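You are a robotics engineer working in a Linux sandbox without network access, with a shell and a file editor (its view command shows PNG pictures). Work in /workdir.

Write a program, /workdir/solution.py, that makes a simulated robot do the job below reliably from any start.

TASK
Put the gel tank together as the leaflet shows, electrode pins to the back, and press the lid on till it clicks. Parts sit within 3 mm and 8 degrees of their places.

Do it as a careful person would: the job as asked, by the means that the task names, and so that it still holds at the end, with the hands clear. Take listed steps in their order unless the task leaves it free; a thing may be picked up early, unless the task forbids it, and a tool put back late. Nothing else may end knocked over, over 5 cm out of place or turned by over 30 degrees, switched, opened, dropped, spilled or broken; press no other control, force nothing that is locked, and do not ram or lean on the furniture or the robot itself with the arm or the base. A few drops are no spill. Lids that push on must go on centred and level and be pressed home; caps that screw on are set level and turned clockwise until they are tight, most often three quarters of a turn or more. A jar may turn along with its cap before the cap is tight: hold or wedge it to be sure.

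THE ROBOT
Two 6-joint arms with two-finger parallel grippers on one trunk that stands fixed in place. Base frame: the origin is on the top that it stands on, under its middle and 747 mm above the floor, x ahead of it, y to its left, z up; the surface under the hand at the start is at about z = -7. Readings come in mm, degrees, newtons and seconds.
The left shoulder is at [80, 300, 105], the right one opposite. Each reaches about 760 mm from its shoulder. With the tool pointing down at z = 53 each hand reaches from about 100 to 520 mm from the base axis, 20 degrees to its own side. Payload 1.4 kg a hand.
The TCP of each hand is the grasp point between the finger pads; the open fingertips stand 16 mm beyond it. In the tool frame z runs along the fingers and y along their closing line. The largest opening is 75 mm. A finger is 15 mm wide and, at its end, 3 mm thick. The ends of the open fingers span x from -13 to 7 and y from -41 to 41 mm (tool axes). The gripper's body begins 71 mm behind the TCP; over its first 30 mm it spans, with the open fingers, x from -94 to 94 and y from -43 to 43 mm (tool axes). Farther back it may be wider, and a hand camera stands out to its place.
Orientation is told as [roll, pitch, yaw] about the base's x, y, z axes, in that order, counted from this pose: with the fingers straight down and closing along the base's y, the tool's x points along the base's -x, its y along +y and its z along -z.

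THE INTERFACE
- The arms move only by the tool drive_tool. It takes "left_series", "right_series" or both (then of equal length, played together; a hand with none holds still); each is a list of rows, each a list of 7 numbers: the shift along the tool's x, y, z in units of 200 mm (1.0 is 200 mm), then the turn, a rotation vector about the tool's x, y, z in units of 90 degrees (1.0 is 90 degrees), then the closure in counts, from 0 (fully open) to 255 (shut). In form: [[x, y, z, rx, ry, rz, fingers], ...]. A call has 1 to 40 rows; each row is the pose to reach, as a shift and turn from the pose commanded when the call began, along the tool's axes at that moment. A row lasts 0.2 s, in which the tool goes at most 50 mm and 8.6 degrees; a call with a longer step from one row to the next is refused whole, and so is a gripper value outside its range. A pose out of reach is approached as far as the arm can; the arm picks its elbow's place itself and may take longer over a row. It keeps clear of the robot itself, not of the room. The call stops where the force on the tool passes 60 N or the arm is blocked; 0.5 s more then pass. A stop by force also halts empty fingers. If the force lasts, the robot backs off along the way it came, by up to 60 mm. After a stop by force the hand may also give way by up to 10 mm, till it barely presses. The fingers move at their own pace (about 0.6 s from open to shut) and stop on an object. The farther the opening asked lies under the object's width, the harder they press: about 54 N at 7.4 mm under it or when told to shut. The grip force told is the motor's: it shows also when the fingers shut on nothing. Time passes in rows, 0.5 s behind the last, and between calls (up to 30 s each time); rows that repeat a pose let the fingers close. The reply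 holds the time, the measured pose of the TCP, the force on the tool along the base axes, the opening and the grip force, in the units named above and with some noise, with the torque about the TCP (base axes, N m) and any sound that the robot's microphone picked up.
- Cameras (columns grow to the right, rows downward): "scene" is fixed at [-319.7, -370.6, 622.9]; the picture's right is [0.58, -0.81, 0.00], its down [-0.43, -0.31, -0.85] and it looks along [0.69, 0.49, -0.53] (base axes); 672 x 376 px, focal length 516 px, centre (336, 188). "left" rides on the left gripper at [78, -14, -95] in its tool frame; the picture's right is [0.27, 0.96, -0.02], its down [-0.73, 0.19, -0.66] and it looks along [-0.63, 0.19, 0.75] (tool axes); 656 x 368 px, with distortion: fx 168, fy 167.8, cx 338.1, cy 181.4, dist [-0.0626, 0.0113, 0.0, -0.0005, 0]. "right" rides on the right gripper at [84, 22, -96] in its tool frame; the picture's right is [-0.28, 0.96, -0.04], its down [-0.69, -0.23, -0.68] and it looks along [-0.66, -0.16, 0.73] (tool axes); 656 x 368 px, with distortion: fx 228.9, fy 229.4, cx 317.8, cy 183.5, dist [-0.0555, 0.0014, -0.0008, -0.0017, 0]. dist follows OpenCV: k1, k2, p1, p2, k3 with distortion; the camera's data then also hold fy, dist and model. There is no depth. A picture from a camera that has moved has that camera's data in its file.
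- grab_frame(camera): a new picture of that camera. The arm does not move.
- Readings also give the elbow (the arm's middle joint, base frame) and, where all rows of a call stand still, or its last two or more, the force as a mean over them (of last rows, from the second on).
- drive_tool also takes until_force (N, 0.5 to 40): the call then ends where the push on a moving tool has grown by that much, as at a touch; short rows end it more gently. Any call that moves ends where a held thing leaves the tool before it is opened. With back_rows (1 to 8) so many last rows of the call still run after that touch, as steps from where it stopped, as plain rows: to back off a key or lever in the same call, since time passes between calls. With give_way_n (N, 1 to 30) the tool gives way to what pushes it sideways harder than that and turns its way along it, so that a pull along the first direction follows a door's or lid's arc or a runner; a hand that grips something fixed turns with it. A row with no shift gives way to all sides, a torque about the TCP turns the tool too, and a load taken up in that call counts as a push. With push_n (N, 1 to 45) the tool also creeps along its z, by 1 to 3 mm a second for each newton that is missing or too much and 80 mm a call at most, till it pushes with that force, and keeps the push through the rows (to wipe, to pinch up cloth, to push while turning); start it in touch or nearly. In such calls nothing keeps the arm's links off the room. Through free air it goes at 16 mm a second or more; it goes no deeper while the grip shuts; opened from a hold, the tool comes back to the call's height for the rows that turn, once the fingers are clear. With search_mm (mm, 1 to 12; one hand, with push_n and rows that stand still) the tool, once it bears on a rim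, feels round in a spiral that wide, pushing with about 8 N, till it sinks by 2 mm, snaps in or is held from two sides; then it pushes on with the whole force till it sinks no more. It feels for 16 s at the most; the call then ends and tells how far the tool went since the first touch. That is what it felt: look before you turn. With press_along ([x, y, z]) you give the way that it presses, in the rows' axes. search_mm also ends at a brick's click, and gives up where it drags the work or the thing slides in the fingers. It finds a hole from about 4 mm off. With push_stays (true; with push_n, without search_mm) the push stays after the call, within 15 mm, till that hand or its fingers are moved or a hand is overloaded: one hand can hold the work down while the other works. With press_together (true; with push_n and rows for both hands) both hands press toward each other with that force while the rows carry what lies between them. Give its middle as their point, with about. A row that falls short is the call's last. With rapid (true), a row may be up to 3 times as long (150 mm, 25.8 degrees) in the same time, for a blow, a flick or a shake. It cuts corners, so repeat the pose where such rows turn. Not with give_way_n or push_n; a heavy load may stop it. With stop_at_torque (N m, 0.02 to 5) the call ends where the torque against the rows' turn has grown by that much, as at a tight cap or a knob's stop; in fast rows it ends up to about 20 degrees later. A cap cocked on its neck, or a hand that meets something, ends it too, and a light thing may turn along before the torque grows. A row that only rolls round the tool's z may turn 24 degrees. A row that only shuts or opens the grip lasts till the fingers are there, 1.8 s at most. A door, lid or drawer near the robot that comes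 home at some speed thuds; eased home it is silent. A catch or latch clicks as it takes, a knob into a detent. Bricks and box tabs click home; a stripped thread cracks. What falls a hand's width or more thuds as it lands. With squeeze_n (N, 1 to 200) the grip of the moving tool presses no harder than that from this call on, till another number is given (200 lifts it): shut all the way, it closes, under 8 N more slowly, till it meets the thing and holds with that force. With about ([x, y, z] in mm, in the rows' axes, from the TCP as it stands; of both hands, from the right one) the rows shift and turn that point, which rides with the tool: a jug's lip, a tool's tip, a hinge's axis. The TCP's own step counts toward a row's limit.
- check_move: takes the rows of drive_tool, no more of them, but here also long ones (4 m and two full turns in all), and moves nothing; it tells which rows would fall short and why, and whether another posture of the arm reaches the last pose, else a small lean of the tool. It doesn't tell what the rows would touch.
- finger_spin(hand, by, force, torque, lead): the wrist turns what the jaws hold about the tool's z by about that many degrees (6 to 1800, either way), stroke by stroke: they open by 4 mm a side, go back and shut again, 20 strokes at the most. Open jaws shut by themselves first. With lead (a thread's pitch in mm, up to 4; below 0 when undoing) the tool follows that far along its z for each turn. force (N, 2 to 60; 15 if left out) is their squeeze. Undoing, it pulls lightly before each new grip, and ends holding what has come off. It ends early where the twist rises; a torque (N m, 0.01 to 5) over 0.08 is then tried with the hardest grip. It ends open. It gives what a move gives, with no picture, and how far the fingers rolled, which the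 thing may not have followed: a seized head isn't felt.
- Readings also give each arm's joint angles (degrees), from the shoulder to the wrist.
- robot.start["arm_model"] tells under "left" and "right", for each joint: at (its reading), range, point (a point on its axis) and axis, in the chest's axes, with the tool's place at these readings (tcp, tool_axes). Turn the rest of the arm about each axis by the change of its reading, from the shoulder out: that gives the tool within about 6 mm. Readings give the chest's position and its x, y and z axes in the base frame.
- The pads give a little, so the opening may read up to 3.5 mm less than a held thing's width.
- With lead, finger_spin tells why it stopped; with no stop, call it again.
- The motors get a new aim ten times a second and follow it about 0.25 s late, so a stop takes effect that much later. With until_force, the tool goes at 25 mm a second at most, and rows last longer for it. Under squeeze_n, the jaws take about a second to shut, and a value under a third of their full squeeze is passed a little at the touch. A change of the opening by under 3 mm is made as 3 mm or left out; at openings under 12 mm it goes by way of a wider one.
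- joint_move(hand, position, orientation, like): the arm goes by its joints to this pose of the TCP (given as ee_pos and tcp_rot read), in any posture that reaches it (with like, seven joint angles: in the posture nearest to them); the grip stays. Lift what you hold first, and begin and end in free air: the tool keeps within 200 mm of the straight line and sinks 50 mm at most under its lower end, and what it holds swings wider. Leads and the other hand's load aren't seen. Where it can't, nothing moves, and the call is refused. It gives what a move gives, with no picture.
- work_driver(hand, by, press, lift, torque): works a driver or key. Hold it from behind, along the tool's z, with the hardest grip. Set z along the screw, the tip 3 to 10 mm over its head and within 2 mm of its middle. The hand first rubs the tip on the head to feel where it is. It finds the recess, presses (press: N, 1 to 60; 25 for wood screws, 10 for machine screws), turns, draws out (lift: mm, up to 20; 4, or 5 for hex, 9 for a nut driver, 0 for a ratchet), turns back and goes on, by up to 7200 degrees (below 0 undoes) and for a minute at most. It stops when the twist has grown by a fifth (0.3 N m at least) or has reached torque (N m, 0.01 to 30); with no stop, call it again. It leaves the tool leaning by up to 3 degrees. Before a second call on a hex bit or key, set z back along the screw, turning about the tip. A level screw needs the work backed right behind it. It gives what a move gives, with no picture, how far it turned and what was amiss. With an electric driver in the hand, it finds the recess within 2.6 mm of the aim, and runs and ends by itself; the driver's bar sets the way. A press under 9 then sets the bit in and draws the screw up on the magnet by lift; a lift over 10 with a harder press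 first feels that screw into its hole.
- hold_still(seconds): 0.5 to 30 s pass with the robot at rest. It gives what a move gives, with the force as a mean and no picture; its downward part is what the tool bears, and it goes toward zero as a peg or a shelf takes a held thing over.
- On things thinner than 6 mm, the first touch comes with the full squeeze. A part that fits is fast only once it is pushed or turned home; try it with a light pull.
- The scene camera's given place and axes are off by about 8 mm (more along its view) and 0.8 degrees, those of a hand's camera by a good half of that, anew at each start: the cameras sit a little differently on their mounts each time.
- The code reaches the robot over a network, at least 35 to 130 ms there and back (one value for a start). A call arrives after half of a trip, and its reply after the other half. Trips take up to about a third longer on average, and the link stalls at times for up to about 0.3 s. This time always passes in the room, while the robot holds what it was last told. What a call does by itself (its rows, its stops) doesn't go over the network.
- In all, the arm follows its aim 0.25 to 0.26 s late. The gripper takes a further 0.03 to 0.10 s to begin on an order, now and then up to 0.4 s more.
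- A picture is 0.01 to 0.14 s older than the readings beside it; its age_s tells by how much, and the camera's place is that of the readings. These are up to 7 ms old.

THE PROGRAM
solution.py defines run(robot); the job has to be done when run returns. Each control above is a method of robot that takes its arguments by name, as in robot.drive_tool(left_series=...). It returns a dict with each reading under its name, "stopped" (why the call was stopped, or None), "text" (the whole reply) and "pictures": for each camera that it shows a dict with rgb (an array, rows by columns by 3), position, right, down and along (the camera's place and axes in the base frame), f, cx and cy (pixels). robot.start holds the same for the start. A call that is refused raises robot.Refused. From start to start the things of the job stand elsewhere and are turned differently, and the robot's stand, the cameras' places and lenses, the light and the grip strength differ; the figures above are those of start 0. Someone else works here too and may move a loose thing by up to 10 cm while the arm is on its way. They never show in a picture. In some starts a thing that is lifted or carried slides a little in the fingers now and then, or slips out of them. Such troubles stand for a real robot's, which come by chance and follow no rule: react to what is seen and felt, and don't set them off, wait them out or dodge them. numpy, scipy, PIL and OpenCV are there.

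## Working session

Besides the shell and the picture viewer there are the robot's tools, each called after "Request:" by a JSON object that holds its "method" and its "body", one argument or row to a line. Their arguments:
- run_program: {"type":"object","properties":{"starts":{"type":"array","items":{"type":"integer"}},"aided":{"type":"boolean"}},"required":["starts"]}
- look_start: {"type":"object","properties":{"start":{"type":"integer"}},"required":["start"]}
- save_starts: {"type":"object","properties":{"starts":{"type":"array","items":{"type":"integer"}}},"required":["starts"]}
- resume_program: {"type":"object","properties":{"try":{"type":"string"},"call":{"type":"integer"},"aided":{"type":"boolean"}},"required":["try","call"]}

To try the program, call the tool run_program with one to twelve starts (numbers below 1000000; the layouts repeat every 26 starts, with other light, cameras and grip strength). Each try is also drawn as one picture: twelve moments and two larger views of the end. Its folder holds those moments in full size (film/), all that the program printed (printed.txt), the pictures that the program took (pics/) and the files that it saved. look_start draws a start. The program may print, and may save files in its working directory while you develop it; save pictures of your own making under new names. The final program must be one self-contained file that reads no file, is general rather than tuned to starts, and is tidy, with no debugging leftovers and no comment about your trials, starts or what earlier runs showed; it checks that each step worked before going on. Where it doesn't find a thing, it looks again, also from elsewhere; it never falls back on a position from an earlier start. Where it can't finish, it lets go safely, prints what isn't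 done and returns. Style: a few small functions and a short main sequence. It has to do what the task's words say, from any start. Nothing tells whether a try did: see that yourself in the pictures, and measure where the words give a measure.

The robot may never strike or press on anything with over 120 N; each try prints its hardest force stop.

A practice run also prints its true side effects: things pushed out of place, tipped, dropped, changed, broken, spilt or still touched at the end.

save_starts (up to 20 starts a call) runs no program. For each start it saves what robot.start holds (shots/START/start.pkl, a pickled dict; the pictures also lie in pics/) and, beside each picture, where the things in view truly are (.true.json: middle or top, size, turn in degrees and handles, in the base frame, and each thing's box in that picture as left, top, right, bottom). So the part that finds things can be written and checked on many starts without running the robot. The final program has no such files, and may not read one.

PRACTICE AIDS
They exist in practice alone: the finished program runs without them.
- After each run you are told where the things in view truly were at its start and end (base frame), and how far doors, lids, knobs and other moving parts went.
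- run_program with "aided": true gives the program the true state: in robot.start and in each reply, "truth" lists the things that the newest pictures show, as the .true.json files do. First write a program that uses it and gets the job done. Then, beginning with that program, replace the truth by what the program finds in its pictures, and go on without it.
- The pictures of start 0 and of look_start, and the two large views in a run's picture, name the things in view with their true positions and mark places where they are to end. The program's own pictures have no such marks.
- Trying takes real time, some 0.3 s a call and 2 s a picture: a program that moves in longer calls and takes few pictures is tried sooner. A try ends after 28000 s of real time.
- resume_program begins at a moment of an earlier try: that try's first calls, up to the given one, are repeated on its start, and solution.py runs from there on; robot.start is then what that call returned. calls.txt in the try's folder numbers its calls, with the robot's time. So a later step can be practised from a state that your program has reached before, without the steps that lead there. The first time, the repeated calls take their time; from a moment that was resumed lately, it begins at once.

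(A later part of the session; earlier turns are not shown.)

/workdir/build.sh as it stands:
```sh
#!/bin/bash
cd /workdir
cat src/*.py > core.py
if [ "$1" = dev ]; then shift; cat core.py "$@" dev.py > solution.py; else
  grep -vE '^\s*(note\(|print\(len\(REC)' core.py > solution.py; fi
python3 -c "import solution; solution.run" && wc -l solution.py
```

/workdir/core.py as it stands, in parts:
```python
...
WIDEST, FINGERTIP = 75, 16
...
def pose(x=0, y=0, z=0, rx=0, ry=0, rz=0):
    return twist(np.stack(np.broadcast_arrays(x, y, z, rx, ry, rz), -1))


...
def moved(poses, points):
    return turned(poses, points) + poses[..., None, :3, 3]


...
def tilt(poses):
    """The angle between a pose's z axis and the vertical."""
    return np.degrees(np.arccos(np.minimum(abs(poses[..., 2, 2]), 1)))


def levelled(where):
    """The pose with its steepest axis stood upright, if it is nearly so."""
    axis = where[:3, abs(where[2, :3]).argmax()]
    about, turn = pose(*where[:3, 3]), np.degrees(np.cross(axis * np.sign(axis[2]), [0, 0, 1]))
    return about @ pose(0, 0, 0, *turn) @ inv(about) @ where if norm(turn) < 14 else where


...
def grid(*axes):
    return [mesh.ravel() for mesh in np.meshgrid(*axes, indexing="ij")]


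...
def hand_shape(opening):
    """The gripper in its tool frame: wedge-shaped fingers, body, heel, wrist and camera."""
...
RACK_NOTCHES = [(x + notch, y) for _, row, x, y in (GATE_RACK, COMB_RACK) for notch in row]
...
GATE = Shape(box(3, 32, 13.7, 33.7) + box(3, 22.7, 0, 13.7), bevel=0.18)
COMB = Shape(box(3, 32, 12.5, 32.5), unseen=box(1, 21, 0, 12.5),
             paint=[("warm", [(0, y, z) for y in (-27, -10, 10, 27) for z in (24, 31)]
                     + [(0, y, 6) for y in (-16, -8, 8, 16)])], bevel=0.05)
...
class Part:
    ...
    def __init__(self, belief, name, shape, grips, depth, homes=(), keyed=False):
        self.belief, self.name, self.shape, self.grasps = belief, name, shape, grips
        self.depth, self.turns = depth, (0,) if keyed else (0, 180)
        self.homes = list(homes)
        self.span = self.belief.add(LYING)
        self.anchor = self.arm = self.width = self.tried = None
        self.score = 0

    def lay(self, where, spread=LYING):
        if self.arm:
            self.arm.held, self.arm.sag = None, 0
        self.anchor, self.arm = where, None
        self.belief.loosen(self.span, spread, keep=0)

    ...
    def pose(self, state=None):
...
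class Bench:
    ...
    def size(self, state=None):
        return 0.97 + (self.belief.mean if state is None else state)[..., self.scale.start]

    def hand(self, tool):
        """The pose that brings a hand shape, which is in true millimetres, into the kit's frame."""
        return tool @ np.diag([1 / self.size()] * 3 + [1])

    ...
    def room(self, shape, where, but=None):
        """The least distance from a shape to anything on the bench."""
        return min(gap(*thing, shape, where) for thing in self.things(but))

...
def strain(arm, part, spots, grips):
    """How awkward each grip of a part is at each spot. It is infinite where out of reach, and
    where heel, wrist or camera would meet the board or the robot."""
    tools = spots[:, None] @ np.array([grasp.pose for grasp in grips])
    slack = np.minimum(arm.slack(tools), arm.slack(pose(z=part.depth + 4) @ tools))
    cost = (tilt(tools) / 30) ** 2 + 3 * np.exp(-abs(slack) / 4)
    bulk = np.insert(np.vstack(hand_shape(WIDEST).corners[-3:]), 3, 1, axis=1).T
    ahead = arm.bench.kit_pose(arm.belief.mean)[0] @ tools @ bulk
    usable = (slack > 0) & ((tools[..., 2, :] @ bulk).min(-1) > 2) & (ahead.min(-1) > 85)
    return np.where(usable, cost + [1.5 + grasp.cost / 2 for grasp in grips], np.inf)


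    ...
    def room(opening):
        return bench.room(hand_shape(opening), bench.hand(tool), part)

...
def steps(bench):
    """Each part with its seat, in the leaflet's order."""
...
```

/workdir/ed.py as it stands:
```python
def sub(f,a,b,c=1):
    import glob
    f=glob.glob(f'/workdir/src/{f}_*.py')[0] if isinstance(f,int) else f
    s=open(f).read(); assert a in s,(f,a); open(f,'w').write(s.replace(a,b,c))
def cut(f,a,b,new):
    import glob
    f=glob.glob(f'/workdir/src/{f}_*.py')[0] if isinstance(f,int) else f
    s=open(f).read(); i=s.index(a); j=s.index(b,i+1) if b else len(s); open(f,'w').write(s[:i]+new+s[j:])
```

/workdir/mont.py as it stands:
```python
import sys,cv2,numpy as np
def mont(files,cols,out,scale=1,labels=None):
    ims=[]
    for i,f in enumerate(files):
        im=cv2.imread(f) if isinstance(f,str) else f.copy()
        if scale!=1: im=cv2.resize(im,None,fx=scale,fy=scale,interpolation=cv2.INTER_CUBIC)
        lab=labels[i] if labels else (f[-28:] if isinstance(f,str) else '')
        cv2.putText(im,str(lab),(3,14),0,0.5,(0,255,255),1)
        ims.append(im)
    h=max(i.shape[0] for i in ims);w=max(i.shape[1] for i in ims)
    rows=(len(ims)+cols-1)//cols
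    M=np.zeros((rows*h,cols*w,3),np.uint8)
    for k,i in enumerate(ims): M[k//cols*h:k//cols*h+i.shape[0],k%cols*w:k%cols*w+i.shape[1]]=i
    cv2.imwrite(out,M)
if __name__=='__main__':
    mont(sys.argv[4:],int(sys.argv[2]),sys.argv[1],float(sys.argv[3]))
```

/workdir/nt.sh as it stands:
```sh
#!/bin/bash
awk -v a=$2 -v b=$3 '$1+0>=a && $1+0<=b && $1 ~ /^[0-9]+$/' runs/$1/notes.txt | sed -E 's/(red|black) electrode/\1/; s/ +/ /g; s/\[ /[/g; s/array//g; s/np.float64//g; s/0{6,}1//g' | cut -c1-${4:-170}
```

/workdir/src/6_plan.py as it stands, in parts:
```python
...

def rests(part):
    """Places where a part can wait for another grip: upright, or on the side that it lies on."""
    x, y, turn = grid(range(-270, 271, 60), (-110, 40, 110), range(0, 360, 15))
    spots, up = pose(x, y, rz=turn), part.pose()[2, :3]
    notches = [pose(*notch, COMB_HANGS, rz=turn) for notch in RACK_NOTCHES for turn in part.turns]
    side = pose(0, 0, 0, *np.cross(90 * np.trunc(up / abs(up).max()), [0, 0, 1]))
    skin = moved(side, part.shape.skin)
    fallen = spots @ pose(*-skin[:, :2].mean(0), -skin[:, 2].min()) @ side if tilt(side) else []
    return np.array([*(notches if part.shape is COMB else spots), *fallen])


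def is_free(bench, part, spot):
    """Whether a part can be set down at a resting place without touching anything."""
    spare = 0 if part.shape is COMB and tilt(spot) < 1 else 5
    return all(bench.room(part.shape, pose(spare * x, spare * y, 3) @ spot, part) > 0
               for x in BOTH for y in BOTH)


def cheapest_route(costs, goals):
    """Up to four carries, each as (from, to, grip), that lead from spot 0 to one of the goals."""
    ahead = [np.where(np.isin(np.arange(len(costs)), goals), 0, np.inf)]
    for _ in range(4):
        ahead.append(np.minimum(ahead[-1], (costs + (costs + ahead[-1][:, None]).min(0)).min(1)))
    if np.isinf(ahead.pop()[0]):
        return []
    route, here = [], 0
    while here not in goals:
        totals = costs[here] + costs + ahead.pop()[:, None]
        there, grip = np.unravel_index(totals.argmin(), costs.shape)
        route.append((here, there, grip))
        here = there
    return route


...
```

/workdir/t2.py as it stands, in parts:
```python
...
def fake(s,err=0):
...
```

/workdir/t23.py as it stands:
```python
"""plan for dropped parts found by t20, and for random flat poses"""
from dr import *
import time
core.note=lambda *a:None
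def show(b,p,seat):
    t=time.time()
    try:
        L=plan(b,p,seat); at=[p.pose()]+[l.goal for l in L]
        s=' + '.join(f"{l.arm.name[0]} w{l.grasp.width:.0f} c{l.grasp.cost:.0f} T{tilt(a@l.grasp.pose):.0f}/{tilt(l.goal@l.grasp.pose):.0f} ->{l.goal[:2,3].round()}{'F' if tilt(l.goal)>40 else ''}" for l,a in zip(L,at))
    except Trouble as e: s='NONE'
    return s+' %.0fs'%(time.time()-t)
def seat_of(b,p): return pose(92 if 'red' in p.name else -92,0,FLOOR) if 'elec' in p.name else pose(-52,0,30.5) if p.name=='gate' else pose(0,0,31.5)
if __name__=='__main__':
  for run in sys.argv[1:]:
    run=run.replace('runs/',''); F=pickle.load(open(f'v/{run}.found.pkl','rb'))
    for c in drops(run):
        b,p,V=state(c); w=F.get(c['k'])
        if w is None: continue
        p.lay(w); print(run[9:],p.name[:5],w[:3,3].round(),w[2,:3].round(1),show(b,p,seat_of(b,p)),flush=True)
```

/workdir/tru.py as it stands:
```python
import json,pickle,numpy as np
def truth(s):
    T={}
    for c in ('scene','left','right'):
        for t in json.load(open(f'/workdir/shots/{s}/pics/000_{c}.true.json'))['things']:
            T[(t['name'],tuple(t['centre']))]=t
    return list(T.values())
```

```bash
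cd /workdir && cat t24.py; grep "plan" runs/024_start115/notes.txt | grep gate | cut -c1-220; ./nt.sh 024_start115 195 225 150; cat runs/023_start115/printed.txt | head -5; grep -B3 -A3 TROUBLE runs/027_start110/notes.txt | cut -c1-170
```

```text
"""plans for all fallen poses seen so far, on the layout's true bench"""
import re
from t2 import *
from t23 import show, seat_of
C=[]
for d in sorted(glob.glob('runs/01[89]_*')+glob.glob('runs/021*')):
    s=int(d.split('start')[1])%26; prev=False
    for l in open(d+'/notes.txt'):
        if 'DROP' in l: prev=True
        if 'refound' in l and prev:
            prev=False; C.append((s,l.split('refound ')[1].split(' sc')[0],twist(np.array(re.search(r'at \[(.*?)\]',l)[1].split(),float))))
for f in glob.glob('v/017*.found.pkl'):
    for k,w in pickle.load(open(f,'rb')).items():
        if w is not None and norm(w[:2,3])>70: C.append((int(re.search(r'start(\d+)',f)[1]),['black electrode','red electrode',0,'comb','comb','comb',0,'gate'][k],w))
C=[c for c in C if tilt(c[2])>8]
for j,(s,name,w) in enumerate(C):
    if j%2!=int(sys.argv[1]): continue
    b,K=fake(s); p=min((p for p in b.parts if p.name==name),key=lambda p:0 if p.anchor is None else norm(p.pose()[:3,3]-w[:3,3])); p.lay(w)
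    for k in range(3):
        r=show(b,p,seat_of(b,p))
        if 'NONE' not in r: break
    print(s,name[:5],w[:3,3].round(),w[2,:3].round(1),k,r,flush=True)
158 plan [('left', 6, 20, array([-270.0,   40.0])), ('left', 6, 10, array([-52.0,   0.3]))] gate sc 0 at [137.3 -47.8   0.1   0.0   0.3  -0.1] op 75.0 F [-0.6  0.7 -0.5]
194 plan [('left', 6, 10, array([-52.0,   0.3]))] gate sc 0.87 at [-269.8   38.7    0.0   -0.4   -0.4  -89.7] op 74.7 F [-2.0 -0.3 -1.2]
224 plan [('right', 6, 5, array([52.5,  0.2]))] gate sc 0 at [192.4 -59.9   3.7   0.2   1.6   0.1] op 74.7 F [ 0.7 -1.2  0.0]
196 sight gate sc 0.73 at [-269.4 39.0 0.2 -0.4 -0.3 -89.8] op 74.7 F [0.1 1.0 -0.2]
200 sight gate sc 0.65 at [-269.2 39.0 0.2 -0.3 -0.2 -89.8] op 23.6 F [-0.5 0.3 0.1]
202 pregrip [-0.1 -1.0 -0.7 0.1 0.0 0.1]
203 sight gate sc 0.73 at [-269.2 39.2 0.2 0.1 -0.0 -89.9] op 23.6 F [-2.4 0.1 -1.6]
205 sight gate sc 0.63 at [-268.9 39.0 0.1 0.2 -0.3 -90.1] op 4.7 F [-1.6 -0.1 -0.1] hand [0.3 0.1 0.1 0.1 -0.3 0.1]
208 sight gate sc 0.72 at [-269.5 38.9 96.3 -0.1 0.0 -90.2] op 4.7 F [0.2 -0.2 -3.8] hand [0.4 0.2 0.1 -0.2 0.0 0.1]
210 sight gate sc 0.49 at [-54.8 -0.3 99.6 0.1 -0.2 0.2] op 4.7 F [-2.5 2.4 -1.2] hand [0.4 0.2 0.1 -0.3 -0.1 0.1]
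212 sight gate sc 0.56 at [-51.4 1.2 63.0 0.4 -0.3 0.3] op 4.7 F [0.3 -1.1 1.3] hand [0.4 0.3 0.1 -0.4 -0.2 0.1]
214 sight gate sc 0.59 at [-51.6 0.1 57.5 0.2 0.1 0.0] op 4.7 F [-1.8 0.7 0.1] hand [0.4 0.3 0.1 -0.4 -0.3 0.1]
215 down 19 creep gate sc 0.59 at [0.1 0.4 19.0 0.4 -0.1 -0.1] op 4.7 F [-0.3 0.7 -0.4] hand [0.4 0.3 0.1 -0.4 -0.3 0.1]
216 down 11 creep gate sc 0.59 at [0.1 -0.0 11.3 0.4 -0.1 -0.1] op 4.7 F [-2.5 1.4 -1.2] hand [0.4 0.3 0.1 -0.4 -0.3 0.1]
217 down 3 creep gate sc 0.59 at [0.1 -0.1 3.8 0.4 0.0 -0.1] op 4.7 F [-2.6 2.2 -1.1] hand [0.4 0.3 0.1 -0.4 -0.3 0.1]
218 down -3 creep gate sc 0.59 at [0.3 0.6 -0.2 0.5 -0.2 -0.0] op 4.7 F [-0.2 0.6 -0.4] hand [0.4 0.3 0.1 -0.4 -0.3 0.1]
223 sight tray sc 0.69 at [0.5 0.0 26.0 -0.1 -0.2 0.2] op 74.7 F [0.7 -1.2 0.0]
224 sight gate sc 0.78 at [-51.5 0.1 30.5 0.0 0.2 0.1] op 74.7 F [0.7 -1.2 0.0]
224 placed gate sc 0.78 at [0.5 -0.2 -0.0 0.0 0.2 -0.0] op 74.7 F [0.7 -1.2 0.0]
224 plan [('right', 6, 5, ([52.5, 0.2]))] gate sc 0 at [192.4 -59.9 3.7 0.2 1.6 0.1] op 74.7 F [0.7 -1.2 0.0]
Trying again: the gate is not where it was.
Trying again: no grip brings the gate to its place.
Trying again: no grip brings the gate to its place.
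Trying again: no grip brings the gate to its place.
Trying again: no grip brings the gate to its place.
139 plan [('left', 56, 10, array([0.0, 0.0]))] tray sc 0 at [-249.1   89.3    0.3   -0.4   -1.4  162.7] op 74.4 F [ 3.3 -1.9  1.1]
141 sight tray sc 0.76 at [-249.3   89.3    0.2   -0.3   -0.5  162.9] op 74.4 F [-1.8  1.3 -1.5]
145 sight tray sc 0.05 at [-249.4   89.3    0.2   -0.3   -0.5  162.9] op 74.4 F [ 0.4  0.5 -0.1]
145 TROUBLE the tray is not where it was tray sc 0.05 at [-249.4   89.3    0.2   -0.3   -0.5  162.9] op 74.4 F [ 0.4  0.5 -0.1]
157 sighting tray 0.72 room -0.2 [-271.1   67.0    0.0   -0.1   -0.7  163.2]
157 sighting tray 0.67 room -1.2 [-270.9   67.3   -0.6   -0.1   -1.5  163.1]
157 sighting tray 0.71 room -0.0 [-271.1   66.9    0.1   -0.1   -0.4  163.2]
```

```bash
cd /workdir && cat t23.py; (python3 t24.py 0 > v/t24_0_old.txt 2>&1 &  python3 t24.py 1 > v/t24_1_old.txt 2>&1; wait); cat v/t24_[01]_old.txt | grep -E "gate|comb" | cut -c1-200; cat v/t24_[01]_old.txt | grep -c NONE
```

```text
"""plan for dropped parts found by t20, and for random flat poses"""
from dr import *
import time
core.note=lambda *a:None
def show(b,p,seat):
    t=time.time()
    try:
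        L=plan(b,p,seat); at=[p.pose()]+[l.goal for l in L]
        s=' + '.join(f"{l.arm.name[0]} w{l.grasp.width:.0f} c{l.grasp.cost:.0f} T{tilt(a@l.grasp.pose):.0f}/{tilt(l.goal@l.grasp.pose):.0f} ->{l.goal[:2,3].round()}{'F' if tilt(l.goal)>40 else ''}" for l,a in zip(L,at))
    except Trouble as e: s='NONE'
    return s+' %.0fs'%(time.time()-t)
def seat_of(b,p): return pose(92 if 'red' in p.name else -92,0,FLOOR) if 'elec' in p.name else pose(-52,0,30.5) if p.name=='gate' else pose(0,0,31.5)
if __name__=='__main__':
  for run in sys.argv[1:]:
    run=run.replace('runs/',''); F=pickle.load(open(f'v/{run}.found.pkl','rb'))
    for c in drops(run):
        b,p,V=state(c); w=F.get(c['k'])
        if w is None: continue
        p.lay(w); print(run[9:],p.name[:5],w[:3,3].round(),w[2,:3].round(1),show(b,p,seat_of(b,p)),flush=True)
18 gate [125. -63.   0.] [ 0.7 -0.   0.7] 0 r w64 c2 T25/20 ->[210.  40.] + r w6 c0 T10/10 ->[-52.   0.] 3s
20 gate [150. -61.   5.] [-0.2 -0.   1. ] 0 r w6 c0 T12/5 ->[-52.   0.] 1s
21 gate [157. -58.  12.] [ 0.  -0.2  1. ] 0 r w6 c0 T14/0 ->[-52.   0.] 1s
7 gate [145. -58.  18.] [ 0.1 -0.2  1. ] 0 r w6 c0 T19/5 ->[-52.   0.] 1s
9 gate [145. -52.   0.] [0.7 0.  0.7] 0 r w64 c10 T1/45 ->[  90. -110.] + r w6 c0 T5/5 ->[-52.   0.] 13s
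15 gate [147. -60.  19.] [-0.   0.2  1. ] 0 r w6 c0 T16/5 ->[-52.   0.] 1s
18 gate [85. 18. 51.] [-1.  -0.   0.2] 0 r w34 c10 T13/0 ->[ -18. -122.]F + l w64 c10 T0/0 ->[-253. -110.]F + l w64 c10 T36/54 ->[-52.   0.] 27s
21 gate [158. -62.  12.] [ 0.  -0.2  1. ] 0 r w6 c0 T14/0 ->[-52.   0.] 1s
7 gate [175. -59.  20.] [-0.2  0.2  1. ] 0 r w6 c0 T20/5 ->[-52.   0.] 1s
9 comb [-211.  -36.    9.] [-0.5  0.3  0.8] 0 l w6 c0 T32/30 ->[0. 0.] 1s
7 gate [137. -58.   0.] [-0.4  0.   0.9] 0 l w6 c1 T38/30 ->[-52.   0.] 12s
15 gate [149. -81.  21.] [-0.  -0.9  0.5] 0 r w6 c0 T14/45 ->[-52.   0.] 3s
4 gate [172. -61.   9.] [-0.5 -0.   0.9] 0 r w6 c1 T40/30 ->[-52.   0.] 11s
7 comb [-265.  -30.   20.] [-0.7  0.   0.7] 0 l w64 c10 T9/36 ->[0. 0.] 9s
13 gate [157. -61.  12.] [ 0.2 -0.1  1. ] 0 r w6 c0 T14/10 ->[-52.   0.] 1s
21 comb [-253.  -30.   25.] [ 1.  -0.   0.2] 0 l w64 c10 T31/45 ->[0. 0.] 4s
4 gate [160. -62.  14.] [-0.1  0.3  1. ] 0 r w6 c0 T7/10 ->[-52.   0.] 1s
7 comb [-239.  -24.   28.] [-0.9  0.   0.4] 0 l w64 c10 T28/36 ->[0. 0.] 4s
9 gate [157. -63.  12.] [0.  0.3 1. ] 0 r w6 c0 T5/10 ->[-52.   0.] 1s
7 comb [-211.  -23.    4.] [-1.  -0.1  0.3] 2 NONE 3s
18 gate [157. -62.  12.] [0.  0.2 1. ] 0 r w6 c0 T2/10 ->[-52.   0.] 1s
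2
```

```bash
cd /workdir && cat > t32.py <<'E'
from t2 import *
from t23 import show, seat_of
b,K=fake(11)
sc=b.size(); c=moved(inv(K),np.array([[357,220,6.]]))[0]/sc; print(c,sc,K[:3,3])
for p,seat in list(steps(b))[:3]: p.lay(seat)
p=min(b.gates,key=lambda g:g.pose()[0,3])
for z in (3,2.5,2):
  for turn in (90,-90):
    w=pose(*c[:2],z,rz=turn)@pose(ry=90)@pose(z=-16.8); p.lay(w); print(z,turn,show(b,p,seat_of(b,p)))
E
python3 t32.py; grep -n grab runs/023_start115/calls.txt | awk '{print $1}' | cut -d: -f1 | tr '\n' ' '; ls runs/023_start115/pics | grep png | tr '\n' ' '
```

```text
[-269.26   23.11    2.96] 0.9235294117647059 [340.   -29.     3.27]
3 90 NONE 6s
3 -90 NONE 6s
2.5 90 NONE 6s
2.5 -90 NONE 6s
2 90 NONE 6s
2 -90 NONE 6s
4 6 8 10 13 15 17 19 22 24 26 28 30 32 35 37 39 41 43 45 47 49 51 53 56 58 60 62 66 69 71 74 76 78 80 89 92 96 99 101 104 106 108 110 112 121 123 127 130 132 135 137 139 141 143 145 147 155 157 161 164 166 169 171 173 175 177 186 187 195 197 199 207 209 211 219 221 223 231 233 235 243 245 247 255 257 259 267 269 271 279 281 283 291 293 295 303 305 307 315 317 319 327 329 331 339 341 343 351 353 355 000_left.png 000_right.png 000_scene.png 004_left.png 007_left.png 009_left.png 011_left.png 015_right.png 017_right.png 020_right.png 022_right.png 026_right.png 029_right.png 031_right.png 034_right.png 036_right.png 039_right.png 043_left.png 046_left.png 048_left.png 051_left.png 053_left.png 056_left.png 059_left.png 061_left.png 064_left.png 067_left.png 071_right.png 073_right.png 075_right.png 078_right.png 082_right.png 086_right.png 088_right.png 091_right.png 094_right.png 096_right.png 098_right.png 108_right.png 113_left.png 117_left.png 120_left.png 123_left.png 126_left.png 128_left.png 130_left.png 133_left.png 135_left.png 145_left.png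 147_left.png 152_left.png 155_left.png 157_left.png 160_left.png 162_left.png 165_left.png 167_left.png 169_left.png 171_left.png 173_left.png 182_left.png 185_left.png 189_left.png 192_left.png 194_left.png 197_left.png 200_left.png 202_left.png 204_left.png 206_left.png 216_left.png 217_left.png 225_left.png 227_left.png 230_left.png 239_left.png 241_left.png 243_left.png 252_left.png 254_left.png 256_left.png 265_left.png 267_left.png 269_left.png 278_left.png 280_left.png 282_left.png 291_left.png 293_left.png 295_left.png 304_left.png 306_left.png 308_left.png 317_left.png 319_left.png 321_left.png 330_left.png 332_left.png 334_left.png 343_left.png 345_left.png 347_left.png 356_left.png 358_left.png 360_left.png 369_left.png 371_left.png 373_left.png 382_left.png 384_left.png 386_left.png 395_left.png 397_left.png 399_left.png 
```

```bash
cd /workdir && python3 mont.py v/a.png 3 0.9 runs/023_start115/pics/{192,194,197,206,216,217}_left.png; sed -n 170,188p runs/023_start115/calls.txt | tr '\n' ';'; cat >> t32.py <<'E'
for arm in b.arms:
    cs=strain(arm,p,w[None],p.grasps)[0]
    for g,c in zip(p.grasps,cs):
        if np.isfinite(c):
            t=w@g.pose
            print(arm.name,round(g.width),g.cost,round(tilt(t)),t[:3,3],t[:3,2],[round(b.room(hand_shape(o),b.hand(t),p),1) for o in (round(g.width*sc),round(g.width*sc+7))])
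E
sed -i 's/for z in (3,2.5,2)/for z in (3,)/' t32.py; python3 t32.py | head -70
```

```text
170 341.6 s drive_tool;171 341.7 s grab_frame;172 343.6 s drive_tool;173 343.6 s grab_frame;174 347.0 s drive_tool;175 347.0 s grab_frame;176 350.3 s drive_tool;177 350.4 s grab_frame;178 352.3 s drive_tool;179 354.1 s drive_tool;180 355.8 s drive_tool;181 357.4 s drive_tool;182 359.1 s drive_tool;183 360.6 s drive_tool;184 362.0 s drive_tool;185 363.6 s drive_tool;186 363.6 s grab_frame;187 363.8 s grab_frame;188 365.3 s drive_tool;[-269.26   23.11    2.96] 0.9235294117647059 [340.   -29.     3.27]
3 90 NONE 7s
3 -90 NONE 6s
left 64 10 18 [-269.26   22.21   18.38] [ 0.   -0.31 -0.95] [np.float64(1.1), np.float64(1.1)]
left 64 13.0 18 [-269.26   22.69   19.88] [ 0.   -0.31 -0.95] [np.float64(2.6), np.float64(2.6)]
left 64 10 9 [-269.26   19.57   17.9 ] [ 0.   -0.16 -0.99] [np.float64(1.2), np.float64(1.2)]
left 64 13.0 9 [-269.26   19.81   19.4 ] [ 0.   -0.16 -0.99] [np.float64(2.7), np.float64(2.7)]
left 64 10 0 [-269.26   17.21   17.  ] [ 0. -0. -1.] [np.float64(1.3), np.float64(1.3)]
left 64 13.0 0 [-269.26   17.21   18.5 ] [ 0. -0. -1.] [np.float64(1.4), np.float64(1.4)]
left 64 10 9 [-269.26   14.85   17.9 ] [-0.    0.16 -0.99] [np.float64(-2.8), np.float64(-0.6)]
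left 64 13.0 9 [-269.26   14.61   19.4 ] [-0.    0.16 -0.99] [np.float64(-2.3), np.float64(-0.6)]
left 64 10 18 [-269.26   12.21   18.38] [-0.    0.31 -0.95] [np.float64(-3.5), np.float64(-0.6)]
left 64 13.0 18 [-269.26   11.73   19.88] [-0.    0.31 -0.95] [np.float64(-2.8), np.float64(-0.6)]
left 64 10 27 [-269.26    9.35   18.43] [-0.    0.45 -0.89] [np.float64(-3.8), np.float64(-2.4)]
left 64 13.0 27 [-269.26    8.58   19.93] [-0.    0.45 -0.89] [np.float64(-3.5), np.float64(-2.2)]
left 64 10 36 [-269.26    6.27   18.06] [-0.    0.59 -0.81] [np.float64(-4.1), np.float64(-2.6)]
left 64 13.0 36 [-269.26    5.18   19.56] [-0.    0.59 -0.81] [np.float64(-4.1), np.float64(-2.4)]
left 34 10 36 [-258.31   23.06   18.06] [-0.59 -0.   -0.81] [np.float64(-30.0), np.float64(-30.0)]
left 34 13.0 36 [-257.22   23.06   19.56] [-0.59 -0.   -0.81] [np.float64(-29.0), np.float64(-29.0)]
left 34 10 27 [-261.39   23.06   18.43] [-0.45 -0.   -0.89] [np.float64(-9.9), np.float64(-9.9)]
left 34 13.0 27 [-260.63   23.06   19.93] [-0.45 -0.   -0.89] [np.float64(-11.5), np.float64(-11.5)]
left 34 10 18 [-264.26   23.06   18.38] [-0.31 -0.   -0.95] [np.float64(-2.5), np.float64(-2.5)]
left 34 13.0 18 [-263.77   23.06   19.88] [-0.31 -0.   -0.95] [np.float64(-2.5), np.float64(-2.5)]
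left 34 10 18 [-264.26   23.06   18.38] [-0.31 -0.   -0.95] [np.float64(-4.5), np.float64(-3.9)]
left 34 13.0 18 [-263.77   23.06   19.88] [-0.31 -0.   -0.95] [np.float64(-4.0), np.float64(-3.4)]
left 34 10 9 [-266.9    23.06   17.9 ] [-0.16 -0.   -0.99] [np.float64(-1.9), np.float64(-1.5)]
left 34 13.0 9 [-266.66   23.06   19.4 ] [-0.16 -0.   -0.99] [np.float64(-1.9), np.float64(-1.5)]
left 34 10 9 [-266.9    23.06   17.9 ] [-0.16 -0.   -0.99] [np.float64(-3.1), np.float64(-3.0)]
left 34 13.0 9 [-266.66   23.06   19.4 ] [-0.16 -0.   -0.99] [np.float64(-2.6), np.float64(-3.0)]
left 34 10 0 [-269.26   23.06   17.  ] [-0. -0. -1.] [np.float64(-2.4), np.float64(-2.4)]
left 34 13.0 0 [-269.26   23.06   18.5 ] [-0. -0. -1.] [np.float64(-1.9), np.float64(-1.5)]
left 34 10 0 [-269.26   23.06   17.  ] [-0. -0. -1.] [np.float64(-2.2), np.float64(-2.2)]
left 34 13.0 0 [-269.26   23.06   18.5 ] [-0. -0. -1.] [np.float64(-1.9), np.float64(-1.5)]
left 34 10 9 [-271.62   23.06   17.9 ] [ 0.16 -0.   -0.99] [np.float64(-3.2), np.float64(-3.0)]
left 34 13.0 9 [-271.85   23.06   19.4 ] [ 0.16 -0.   -0.99] [np.float64(-2.9), np.float64(-3.0)]
left 34 10 9 [-271.62   23.06   17.9 ] [ 0.16 -0.   -0.99] [np.float64(-1.9), np.float64(-1.5)]
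left 34 13.0 9 [-271.85   23.06   19.4 ] [ 0.16 -0.   -0.99] [np.float64(-1.9), np.float64(-1.5)]
left 34 10 18 [-274.25   23.06   18.38] [ 0.31 -0.   -0.95] [np.float64(-4.4), np.float64(-4.1)]
left 34 13.0 18 [-274.74   23.06   19.88] [ 0.31 -0.   -0.95] [np.float64(-4.1), np.float64(-3.5)]
left 34 10 18 [-274.25   23.06   18.38] [ 0.31 -0.   -0.95] [np.float64(-1.9), np.float64(-1.9)]
left 34 13.0 18 [-274.74   23.06   19.88] [ 0.31 -0.   -0.95] [np.float64(-2.5), np.float64(-1.9)]
left 34 10 27 [-277.12   23.06   18.43] [ 0.45  0.   -0.89] [np.float64(-4.4), np.float64(-4.7)]
left 34 13.0 27 [-277.88   23.06   19.93] [ 0.45  0.   -0.89] [np.float64(-4.4), np.float64(-4.2)]
left 34 10 27 [-277.12   23.06   18.43] [ 0.45  0.   -0.89] [np.float64(-2.6), np.float64(-2.0)]
left 34 13.0 27 [-277.88   23.06   19.93] [ 0.45  0.   -0.89] [np.float64(-2.3), np.float64(-1.9)]
left 34 10 36 [-280.2    23.06   18.06] [ 0.59  0.   -0.81] [np.float64(-4.4), np.float64(-5.0)]
left 34 13.0 36 [-281.29   23.06   19.56] [ 0.59  0.   -0.81] [np.float64(-4.4), np.float64(-4.4)]
left 34 10 36 [-280.2    23.06   18.06] [ 0.59  0.   -0.81] [np.float64(-4.4), np.float64(-3.8)]
left 34 13.0 36 [-281.29   23.06   19.56] [ 0.59  0.   -0.81] [np.float64(-3.7), np.float64(-3.2)]
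right 34 13.0 36 [-257.22   23.06   19.56] [-0.59 -0.   -0.81] [np.float64(-22.4), np.float64(-22.4)]
```

View /workdir/v/a.png

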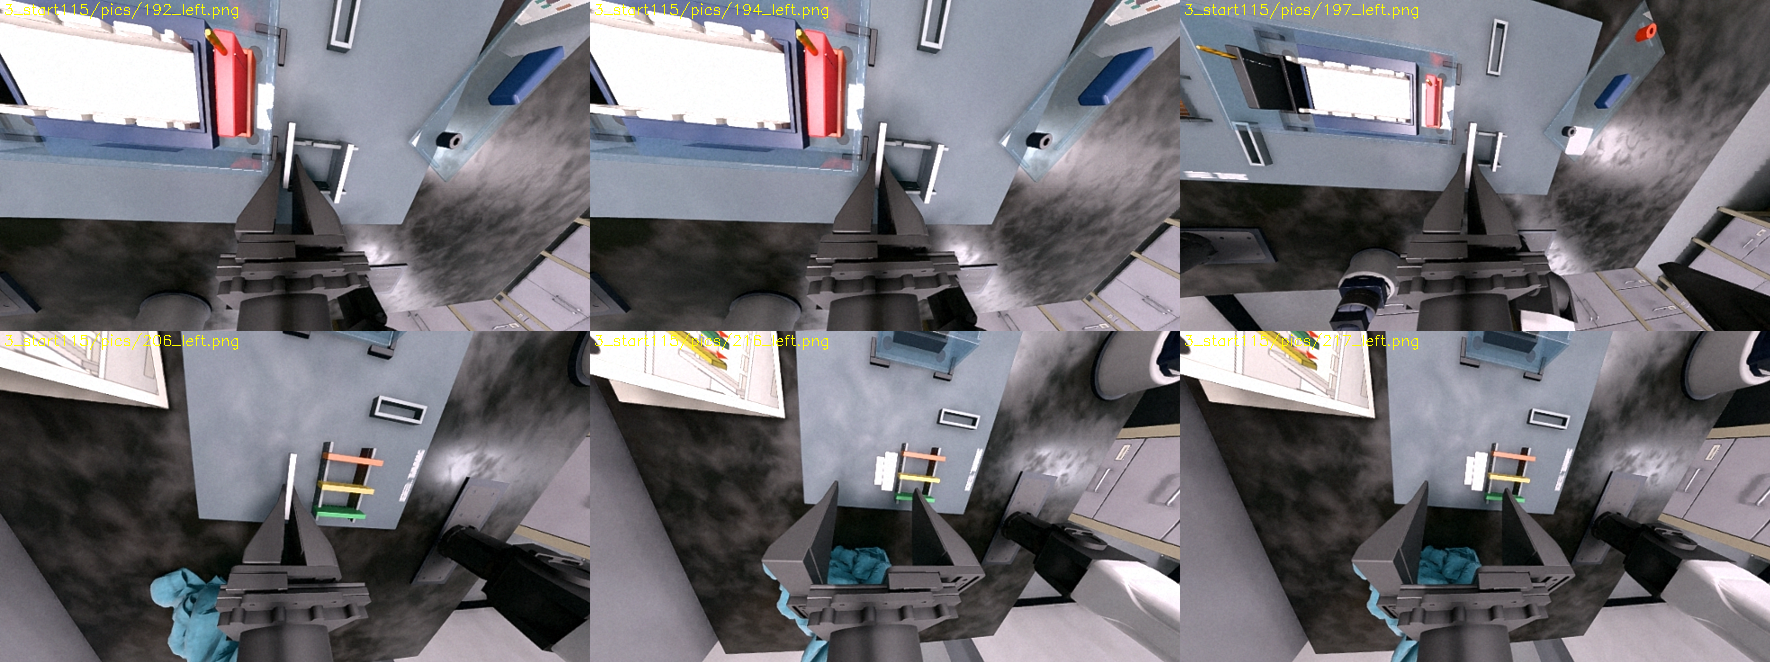

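```bash
cd /workdir && cat > t32.py <<'E'
from t2 import *
from t23 import show, seat_of
b,K=fake(11); sc=b.size()
for p,seat in list(steps(b))[:3]: p.lay(seat)
p=min(b.gates,key=lambda g:g.pose()[0,3])
for xy,turn in (((-269,23),-90),((-269,80),-90),((-269,80),90)):
    w=pose(*xy,3,rz=turn)@pose(ry=90)@pose(z=-16.8); p.lay(w); print(xy,turn,show(b,p,seat_of(b,p)))
for turn in (90,-90):
  w=pose(-210,110,3,rz=turn)@pose(ry=90)@pose(z=-16.8); u=pose(-270,110,0,rz=turn)
  for g in p.grasps:
    t=w@g.pose
    if round(g.width)==64 and t[2,2]<-0.4 and g.pose[2,2]<-0.4:
        bulk = np.vstack(hand_shape(WIDEST).corners[-3:])
        print(turn,g.cost,round(tilt(t)),round(tilt(g.pose)),g.pose[1,1].round(),[[round(float(x),1) for x in (strain(b.arms[0],p,s[None],[g])[0,0],moved(s@g.pose,bulk)[:,2].min(),b.room(hand_shape(66),b.hand(s@g.pose),p))] for s in (w,u)])
E
python3 t32.py
```

```text
(-269, 23) -90 NONE 7s
(-269, 80) -90 NONE 7s
(-269, 80) 90 NONE 6s
90 1.5 65 25 1.0 [[inf, -70.3, -71.5], [2.9, 49.1, 9.3]]
90 1.5 60 30 1.0 [[inf, -60.2, -64.0], [3.3, 37.0, 0.3]]
90 1.5 55 35 1.0 [[inf, -49.7, -57.0], [3.6, 24.9, -8.5]]
90 1.5 50 40 1.0 [[inf, -38.7, -57.0], [4.0, 12.8, -16.5]]
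90 1.5 45 45 1.0 [[inf, -27.4, -57.1], [inf, 0.8, -24.8]]
90 10 27 63 1.0 [[inf, 29.9, -73.6], [inf, -36.5, -25.6]]
90 13.0 27 63 1.0 [[inf, 31.4, -73.5], [inf, -35.7, -26.5]]
90 10 27 63 -1.0 [[inf, 35.7, -69.3], [inf, -38.8, -25.8]]
90 13.0 27 63 -1.0 [[inf, 37.2, -69.4], [inf, -38.0, -25.9]]
90 10 36 54 1.0 [[inf, 8.5, -76.9], [inf, -13.5, -26.6]]
90 13.0 36 54 1.0 [[inf, 10.0, -76.4], [inf, -12.5, -26.6]]
90 10 36 54 -1.0 [[inf, 13.6, -78.7], [inf, -16.9, -21.1]]
90 13.0 36 54 -1.0 [[inf, 15.1, -78.7], [inf, -15.8, -20.3]]
90 10 45 45 1.0 [[inf, -13.1, -57.7], [8.8, 10.8, -18.9]]
90 13.0 45 45 1.0 [[inf, -11.6, -58.5], [10.3, 12.3, -17.6]]
90 10 45 45 -1.0 [[inf, -8.9, -71.7], [inf, 6.6, -14.5]]
90 13.0 45 45 -1.0 [[inf, -7.4, -72.3], [inf, 8.1, -15.0]]
90 10 54 36 1.0 [[inf, -34.4, -53.1], [7.9, 36.2, -1.8]]
90 10 54 36 -1.0 [[inf, -31.1, -77.8], [inf, 31.1, -4.3]]
-90 1.5 65 25 1.0 [[inf, -70.3, -46.8], [inf, 49.1, -18.7]]
-90 1.5 60 30 1.0 [[inf, -60.2, -40.7], [inf, 37.0, -18.7]]
-90 1.5 55 35 1.0 [[inf, -49.7, -30.1], [inf, 24.9, -18.7]]
-90 1.5 50 40 1.0 [[inf, -38.7, -25.7], [inf, 12.8, -24.3]]
-90 1.5 45 45 1.0 [[inf, -27.4, -21.9], [inf, 0.8, -45.8]]
-90 10 27 63 1.0 [[inf, 29.9, -4.1], [inf, -36.5, -45.8]]
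-90 13.0 27 63 1.0 [[inf, 31.4, -3.3], [inf, -35.7, -45.8]]
-90 10 27 63 -1.0 [[7.3, 35.7, -0.5], [inf, -38.8, -45.8]]
-90 13.0 27 63 -1.0 [[8.8, 37.2, 0.9], [inf, -38.0, -45.8]]
-90 10 36 54 1.0 [[inf, 8.5, -8.3], [inf, -13.5, -45.8]]
-90 13.0 36 54 1.0 [[inf, 10.0, -8.3], [inf, -12.5, -45.8]]
-90 10 36 54 -1.0 [[7.9, 13.6, -15.8], [inf, -16.9, -45.8]]
-90 13.0 36 54 -1.0 [[9.4, 15.1, -14.7], [inf, -15.8, -45.8]]
-90 10 45 45 1.0 [[inf, -13.1, -19.7], [inf, 10.8, -45.8]]
-90 13.0 45 45 1.0 [[inf, -11.6, -18.9], [inf, 12.3, -45.8]]
-90 10 45 45 -1.0 [[inf, -8.9, -24.2], [inf, 6.6, -45.8]]
-90 13.0 45 45 -1.0 [[inf, -7.4, -23.2], [inf, 8.1, -45.8]]
-90 10 54 36 1.0 [[inf, -34.4, -25.6], [inf, 36.2, -18.7]]
-90 10 54 36 -1.0 [[inf, -31.1, -26.0], [inf, 31.1, -45.8]]
```

```bash
cd /workdir && for r in 016_start44 016_start53 027_start114 027_start39; do echo == $r; grep -B2 -A0 "TROUBLE" runs/$r/notes.txt | sed -E 's/ +/ /g' | sed -E 's/the (left|right) arm was.*one//' | cut -c1-150; grep -A1 refound runs/$r/notes.txt | sed -E 's/ +/ /g'| cut -c1-150; done
cat > t33.py <<'E'
"""flat plates in the open, all layouts"""
from t2 import *
from t23 import show
for s in range(int(sys.argv[1]),26,int(sys.argv[2])):
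    b,K=fake(s); out=[]
    for k,(p,seat) in enumerate(steps(b)):
        if k in (3+s%2,5+s%3):
            p.lay(pose(*((-200,40) if k>4 else (175,10)),3,rz=s*47)@pose(ry=90)@pose(z=-16.8)); out.append(f'{p.name} '+show(b,p,seat))
        p.lay(seat)
    print(s,'%.2f'%b.size(),' || '.join(out),flush=True)
E
(python3 t33.py 0 4 > v/t33_0.txt 2>&1 &  python3 t33.py 3 4 > v/t33_1.txt 2>&1; wait); cat v/t33_[01].txt | sed -E 's/ +/ /g' | cut -c1-250
```

```text
== 016_start44
334 sight k0.76 lid sc 0.86 at [ 314.1 -38.1 0.3 -1.1 1.1 -107.4] op 74.9 F [ 0.8 -0.6 0.7]
336 sight k0.77 lid sc 0.85 at [ 314.2 -38.7 0.0 -0.9 0.9 -107.6] op 55.1 F [ 0.3 -0.0 0.7] hand [-0.0 0.0 0.1 0.0 -0.3 -0.5]
338 TROUBLE  lid sc 0.85 at [ 312.6 -39.5 28.4 -0.9 0.8 -107.4] op 0.0 F [-0.9 -0.3 -0.4] hand [-0.0 0.0 0.1 0.0 -0.3 -0.5]
350 refound lid sc 0.85 at [ 313.4 -42.2 -0.1 -0.6 0.7 -108.2] op 74.9 F [-0.8 1.5 -0.8]
350 plan [('right', 55, 10, array([0.0, 0.0]))] lid sc 0.85 at [ 313.4 -42.2 -0.1 -0.6 0.7 -108.2] op 74.9 F [-0.8 1.5 -0.8]
== 016_start53
158 sight k0.65 tray sc 0.69 at [ 30.5 -111.2 -0.7 -0.1 0.0 14.9] op 66.8 F [-0.2 -0.4 0.1]
160 sight k0.63 tray sc 0.7 at [ 30.6 -111.5 -0.7 0.2 0.1 14.8] op 54.4 F [-0.2 -0.4 0.7] hand [-0.6 -0.2 -0.2 0.1 0.0 0.1]
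162 TROUBLE  tray sc 0.7 at [ 30.2 -112.0 85.1 0.0 -0.3 15.1] op 0.0 F [-0.2 0.0 -2.1] hand [-0.6 -0.2 -0.2 0.1 0.0 0.1]
174 refound tray sc 0.7 at [ 30.1 -111.4 0.2 0.4 0.1 13.4] op 75.0 F [-0.5 1.1 0.8]
174 plan [('right', 56, 5, array([0.0, 0.0]))] tray sc 0.7 at [ 30.1 -111.4 0.2 0.4 0.1 13.4] op 75.0 F [-0.5 1.1 0.8]
== 027_start114
146 sight tray sc 0.66 at [-295.6 137.7 0.1 0.3 -0.1 46.2] op 75.0 F [-2.9 0.2 -1.2]
148 sight tray sc 0.67 at [-294.8 137.2 0.4 0.3 -0.1 46.2] op 54.1 F [-0.2 0.1 0.2] hand [-0.4 -0.1 -0.1 -0.1 -0.1 -0.0]
150 TROUBLE  tray sc 0.67 at [-294.8 136.2 76.2 -0.3 0.1 46.2] op 0.0 F [-0.1 0.3 -0.5] hand [-0.4 -0.1 -0.1 -0.1 -0.1 -0.0]
162 refound tray sc 0.67 at [-293.3 134.7 0.7 0.5 0.0 46.5] op 75.0 F [ 3.9 -0.6 0.1]
162 plan [('left', 56, 30, array([0.0, 0.0]))] tray sc 0.67 at [-293.3 134.7 0.7 0.5 0.0 46.5] op 75.0 F [ 3.9 -0.6 0.1]
== 027_start39
607 sight lid sc 0.88 at [341.8 37.2 -0.6 -1.9 4.0 -41.7] op 70.9 F [-0.2 -0.9 -0.1]
609 sight lid sc 0.85 at [342.2 37.2 -0.6 -1.4 2.7 -41.8] op 54.3 F [-0.4 0.2 0.2] hand [ 0.0 0.2 0.1 -1.7 -0.9 0.3]
611 TROUBLE  lid sc 0.85 at [342.1 37.3 92.9 -1.4 2.7 -41.9] op 0.0 F [ 1.1 -0.5 0.7] hand [ 0.0 0.2 0.1 -1.7 -0.9 0.3]
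623 refound lid sc 0.85 at [342.1 31.6 -0.7 -2.1 4.6 -41.8] op 75.0 F [ 1.4 -0.6 0.2]
623 plan [('right', 14, 10, array([0.0, 0.0]))] lid sc 0.85 at [342.1 31.6 -0.7 -2.1 4.6 -41.8] op 75.0 F [ 1.4 -0.6 0.2]
0 0.97 gate l w34 c10 T9/9 ->[-106. -106.]F + l w64 c10 T36/54 ->[-52. 0.] 10s || comb NONE 4s
4 0.97 gate r w34 c10 T0/0 ->[-286. -106.]F + l w64 c10 T36/54 ->[-52. 0.] 11s || comb NONE 4s
8 0.95 gate NONE 6s || comb l w64 c10 T0/0 ->[-286. -106.]F + l w64 c10 T36/54 ->[-26. 0.] 4s
12 0.99 gate r w34 c10 T18/18 ->[-254. -106.]F + l w64 c10 T36/54 ->[-52. 0.] 6s || comb NONE 4s
16 0.93 gate NONE 6s || comb l w33 c13 T0/0 ->[-286. -106.]F + l w64 c13 T36/54 ->[0. 0.] 17s
20 0.97 gate r w34 c10 T27/27 ->[-255. -102.]F + l w64 c10 T36/54 ->[-52. 0.] 10s || comb l w33 c10 T0/0 ->[-254. -110.]F + l w64 c10 T36/54 ->[-26. 0.] 4s
24 0.97 gate r w64 c10 T0/0 ->[ -14. -106.]F + l w34 c10 T0/0 ->[-253. -110.]F + l w64 c10 T36/54 ->[-52. 0.] 17s || comb NONE 4s
3 0.99 gate NONE 6s || comb NONE 4s
7 0.99 gate NONE 6s || comb NONE 3s
11 0.92 gate NONE 7s || comb l w64 c10 T36/54 ->[-26. 0.] 3s
15 0.98 gate NONE 6s || comb NONE 3s
19 0.94 gate NONE 6s || comb l w64 c10 T0/0 ->[-194. 36.]F + l w64 c13 T36/54 ->[0. 0.] 3s
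23 1.00 gate NONE 7s || comb l w33 c10 T0/0 ->[-286. -106.]F + l w64 c10 T36/54 ->[-26. 0.] 5s
```

```bash
cd /workdir && python3 - <<'E'
from ed import *
cut(6,'def rests(part):','def cheapest_route','''def rests(part):
    """Places where a part can wait for another grip: upright, or on the side that it lies on.
    Gates and combs stand safely in a rack only; that also rights them if they come in aslant."""
    x, y, turn = grid(range(-270, 271, 60), (-110, 40, 110), range(0, 360, 15))
    spots, up = pose(x, y, rz=turn), part.pose()[2, :3]
    side = pose(0, 0, 0, *np.cross(90 * np.trunc(up / abs(up).max()), [0, 0, 1]))
    skin = moved(side, part.shape.skin)
    fallen = spots @ pose(*-skin[:, :2].mean(0), -skin[:, 2].min()) @ side if tilt(side) else []
    if part.shape in (GATE, COMB):
        spots = [notch @ pose(z=17, rz=turn) @ pose(ry=slant) @ pose(z=-17)
                 for notch in part.homes[:len(RACK_NOTCHES)] for turn in part.turns
                 for slant in ((0, -7, 7, -13, 13) if tilt(side) else [0])]
    return np.array([*spots, *fallen])


def is_free(bench, part, spot):
    """Whether a part can be set down at a resting place without touching anything."""
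    spare = 0 if part.shape in (GATE, COMB) and tilt(spot) < 45 else 5
    return all(bench.room(part.shape, pose(spare * x, spare * y, 3) @ levelled(spot), part) > 0
               for x in BOTH for y in BOTH)


''')
E
sed -i 's/levelled(spot), part) > 0/levelled(spot @ pose(z=17)) @ pose(z=-17), part) > 0/' src/6_plan.py; ./build.sh dev; (python3 t33.py 0 4 > v/t33_0.txt 2>&1 &  python3 t33.py 3 4 > v/t33_1.txt 2>&1; wait); cat v/t33_[01].txt | sed -E 's/ +/ /g' | cut -c1-250
```

```text
1504 solution.py
0 0.97 gate l w34 c10 T9/9 ->[-106. -106.]F + l w64 c10 T36/54 ->[-52. 0.] 16s || comb NONE 28s
4 0.97 gate r w34 c10 T0/0 ->[-286. -106.]F + l w64 c10 T36/54 ->[-52. 0.] 12s || comb l w64 c10 T0/0 ->[-194. 36.]F + l w64 c10 T36/41 ->[-241. -30.] + r w6 c0 T14/5 ->[0. 0.] 4s
8 0.95 gate NONE 14s || comb l w64 c10 T0/0 ->[-286. -106.]F + r w64 c13 T36/41 ->[197. -60.] + r w6 c0 T14/5 ->[-26. 0.] 45s
12 0.99 gate r w34 c10 T18/18 ->[-254. -106.]F + l w64 c10 T36/54 ->[-52. 0.] 5s || comb l w64 c10 T0/0 ->[-286. -106.]F + r w64 c10 T36/41 ->[161. -60.] + r w6 c0 T14/5 ->[26. 0.] 5s
16 0.93 gate r w64 c13 T9/9 ->[ 107. -110.]F + r w64 c13 T0/0 ->[ 106. -106.]F + r w64 c13 T36/41 ->[161. -60.] + r w6 c0 T16/10 ->[-52. 0.] 38s || comb l w33 c13 T0/0 ->[-286. -106.]F + l w64 c13 T36/54 ->[0. 0.] 39s
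20 0.97 gate r w34 c10 T9/9 ->[ 106. -106.]F + r w64 c10 T36/41 ->[161. -60.] + r w6 c0 T14/5 ->[-52. 0.] 10s || comb l w64 c10 T0/0 ->[-286. -106.]F + r w64 c10 T36/41 ->[197. -60.] + r w6 c0 T14/5 ->[-26. 0.] 4s
24 0.97 gate r w64 c10 T0/0 ->[ 106. -106.]F + r w64 c13 T36/41 ->[161. -60.] + l w6 c0 T20/15 ->[-52. 0.] 24s || comb l w33 c10 T0/0 ->[-226. -110.]F + r w64 c10 T36/41 ->[197. -60.] + r w6 c0 T14/5 ->[26. 0.] 2s
3 0.99 gate r w34 c10 T0/0 ->[270. 127.]F + r w64 c10 T36/41 ->[161. -60.] + r w6 c0 T14/5 ->[52. 0.] 9s || comb l w64 c10 T36/41 ->[-274. -30.] + r w6 c0 T14/5 ->[26. 0.] 2s
7 0.99 gate r w34 c10 T0/0 ->[198. 52.]F + r w64 c10 T36/41 ->[197. -60.] + r w6 c0 T13/0 ->[52. 0.] 5s || comb l w64 c10 T0/0 ->[-286. -106.]F + r w64 c10 T36/41 ->[197. -60.] + r w6 c0 T14/5 ->[0. 0.] 3s
11 0.92 gate r w34 c13 T0/0 ->[270. 127.]F + r w64 c13 T36/41 ->[197. -60.] + r w6 c0 T14/5 ->[52. 0.] 25s || comb l w64 c13 T36/41 ->[-241. -30.] + l w6 c0 T14/5 ->[-26. 0.] 2s
15 0.98 gate r w64 c10 T0/0 ->[ 287. -110.]F + r w64 c10 T36/41 ->[161. -60.] + r w6 c0 T13/0 ->[52. 0.] 17s || comb l w64 c10 T0/0 ->[-286. -110.]F + r w64 c10 T36/41 ->[161. -60.] + r w6 c0 T14/5 ->[26. 0.] 3s
19 0.94 gate r w34 c10 T0/0 ->[-105. -102.]F + r w64 c13 T36/41 ->[161. -60.] + r w6 c0 T14/5 ->[52. 0.] 20s || comb l w64 c13 T36/41 ->[-241. -30.] + r w6 c0 T14/5 ->[0. 0.] 2s
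23 1.00 gate r w64 c13 T36/41 ->[197. -60.] + r w6 c0 T16/10 ->[52. 0.] 2s || comb l w33 c10 T0/0 ->[-206. 56.]F + l w64 c10 T36/41 ->[-241. -30.] + l w6 c0 T14/5 ->[-26. 0.] 3s
```

```bash
cd /workdir && python3 - <<'E'
from ed import *
cut(6,'def rests(part):','def cheapest_route','''def rests(part):
    """Places where a part can wait for another grip: upright, on the side that it lies on, or in
    a rack, which rights a fallen gate or comb even if it comes in aslant."""
    x, y, turn = grid(range(-270, 271, 60), (-110, 40, 110), range(0, 360, 15))
    spots, up = pose(x, y, rz=turn), part.pose()[2, :3]
    side = pose(0, 0, 0, *np.cross(90 * np.trunc(up / abs(up).max()), [0, 0, 1]))
    skin = moved(side, part.shape.skin)
    fallen = spots @ pose(*-skin[:, :2].mean(0), -skin[:, 2].min()) @ side if tilt(side) else []
    racked = [notch @ pose(z=17, rz=turn) @ pose(ry=slant) @ pose(z=-17) for notch in part.racks
              for turn in part.turns for slant in ((0, -13, 13) if tilt(side) else [0])]
    return np.array([*racked, *([] if part.shape is COMB else spots), *fallen])


def is_free(bench, part, spot):
    """Whether a part can be set down at a resting place without touching anything."""
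    notches = [notch for notch in part.racks if norm((notch - spot)[:3, 3]) < 5]
    return all(bench.room(part.shape, pose(z=3) @ where, part) > 0
               for where in notches or pose(*grid((-5, 5), (-5, 5))) @ spot)


''')
sub(6,'''    cost = (tilt(tools) / 30) ** 2 + 3 * np.exp(-abs(slack) / 4)
''','''    topples = (part.shape is GATE) & (spots[:, 2, 3:] == 0)
    cost = (tilt(tools) / 30) ** 2 + 3 * np.exp(-abs(slack) / 4) + 5 * topples
''')
sub(4,'''        self.homes = list(homes)
''','''        self.homes, self.racks = list(homes), homes if shape in (GATE, COMB) else []
''')
E
cat > solution.py <<'E'
def run(robot):
    def tell(tag, r):
        tr = robot.grab_frame(camera="left")["truth"]
        print(tag, [(t["centre"], t["yaw"], t["tilt"], t["foot_top_z"]) for t in tr if "gate" in t["name"]], r["left_ee_pos"], r["left_tcp_rot"], r["left_wrist_force"], r["left_opening"])
    tell("held", robot.start)
    tell("open", robot.drive_tool(left_series=[[0,0,0,0,0,0,255*(1-24/75)]]*4))
    tell("wait", robot.hold_still(seconds=1))
E
```

```text
(no output)
```

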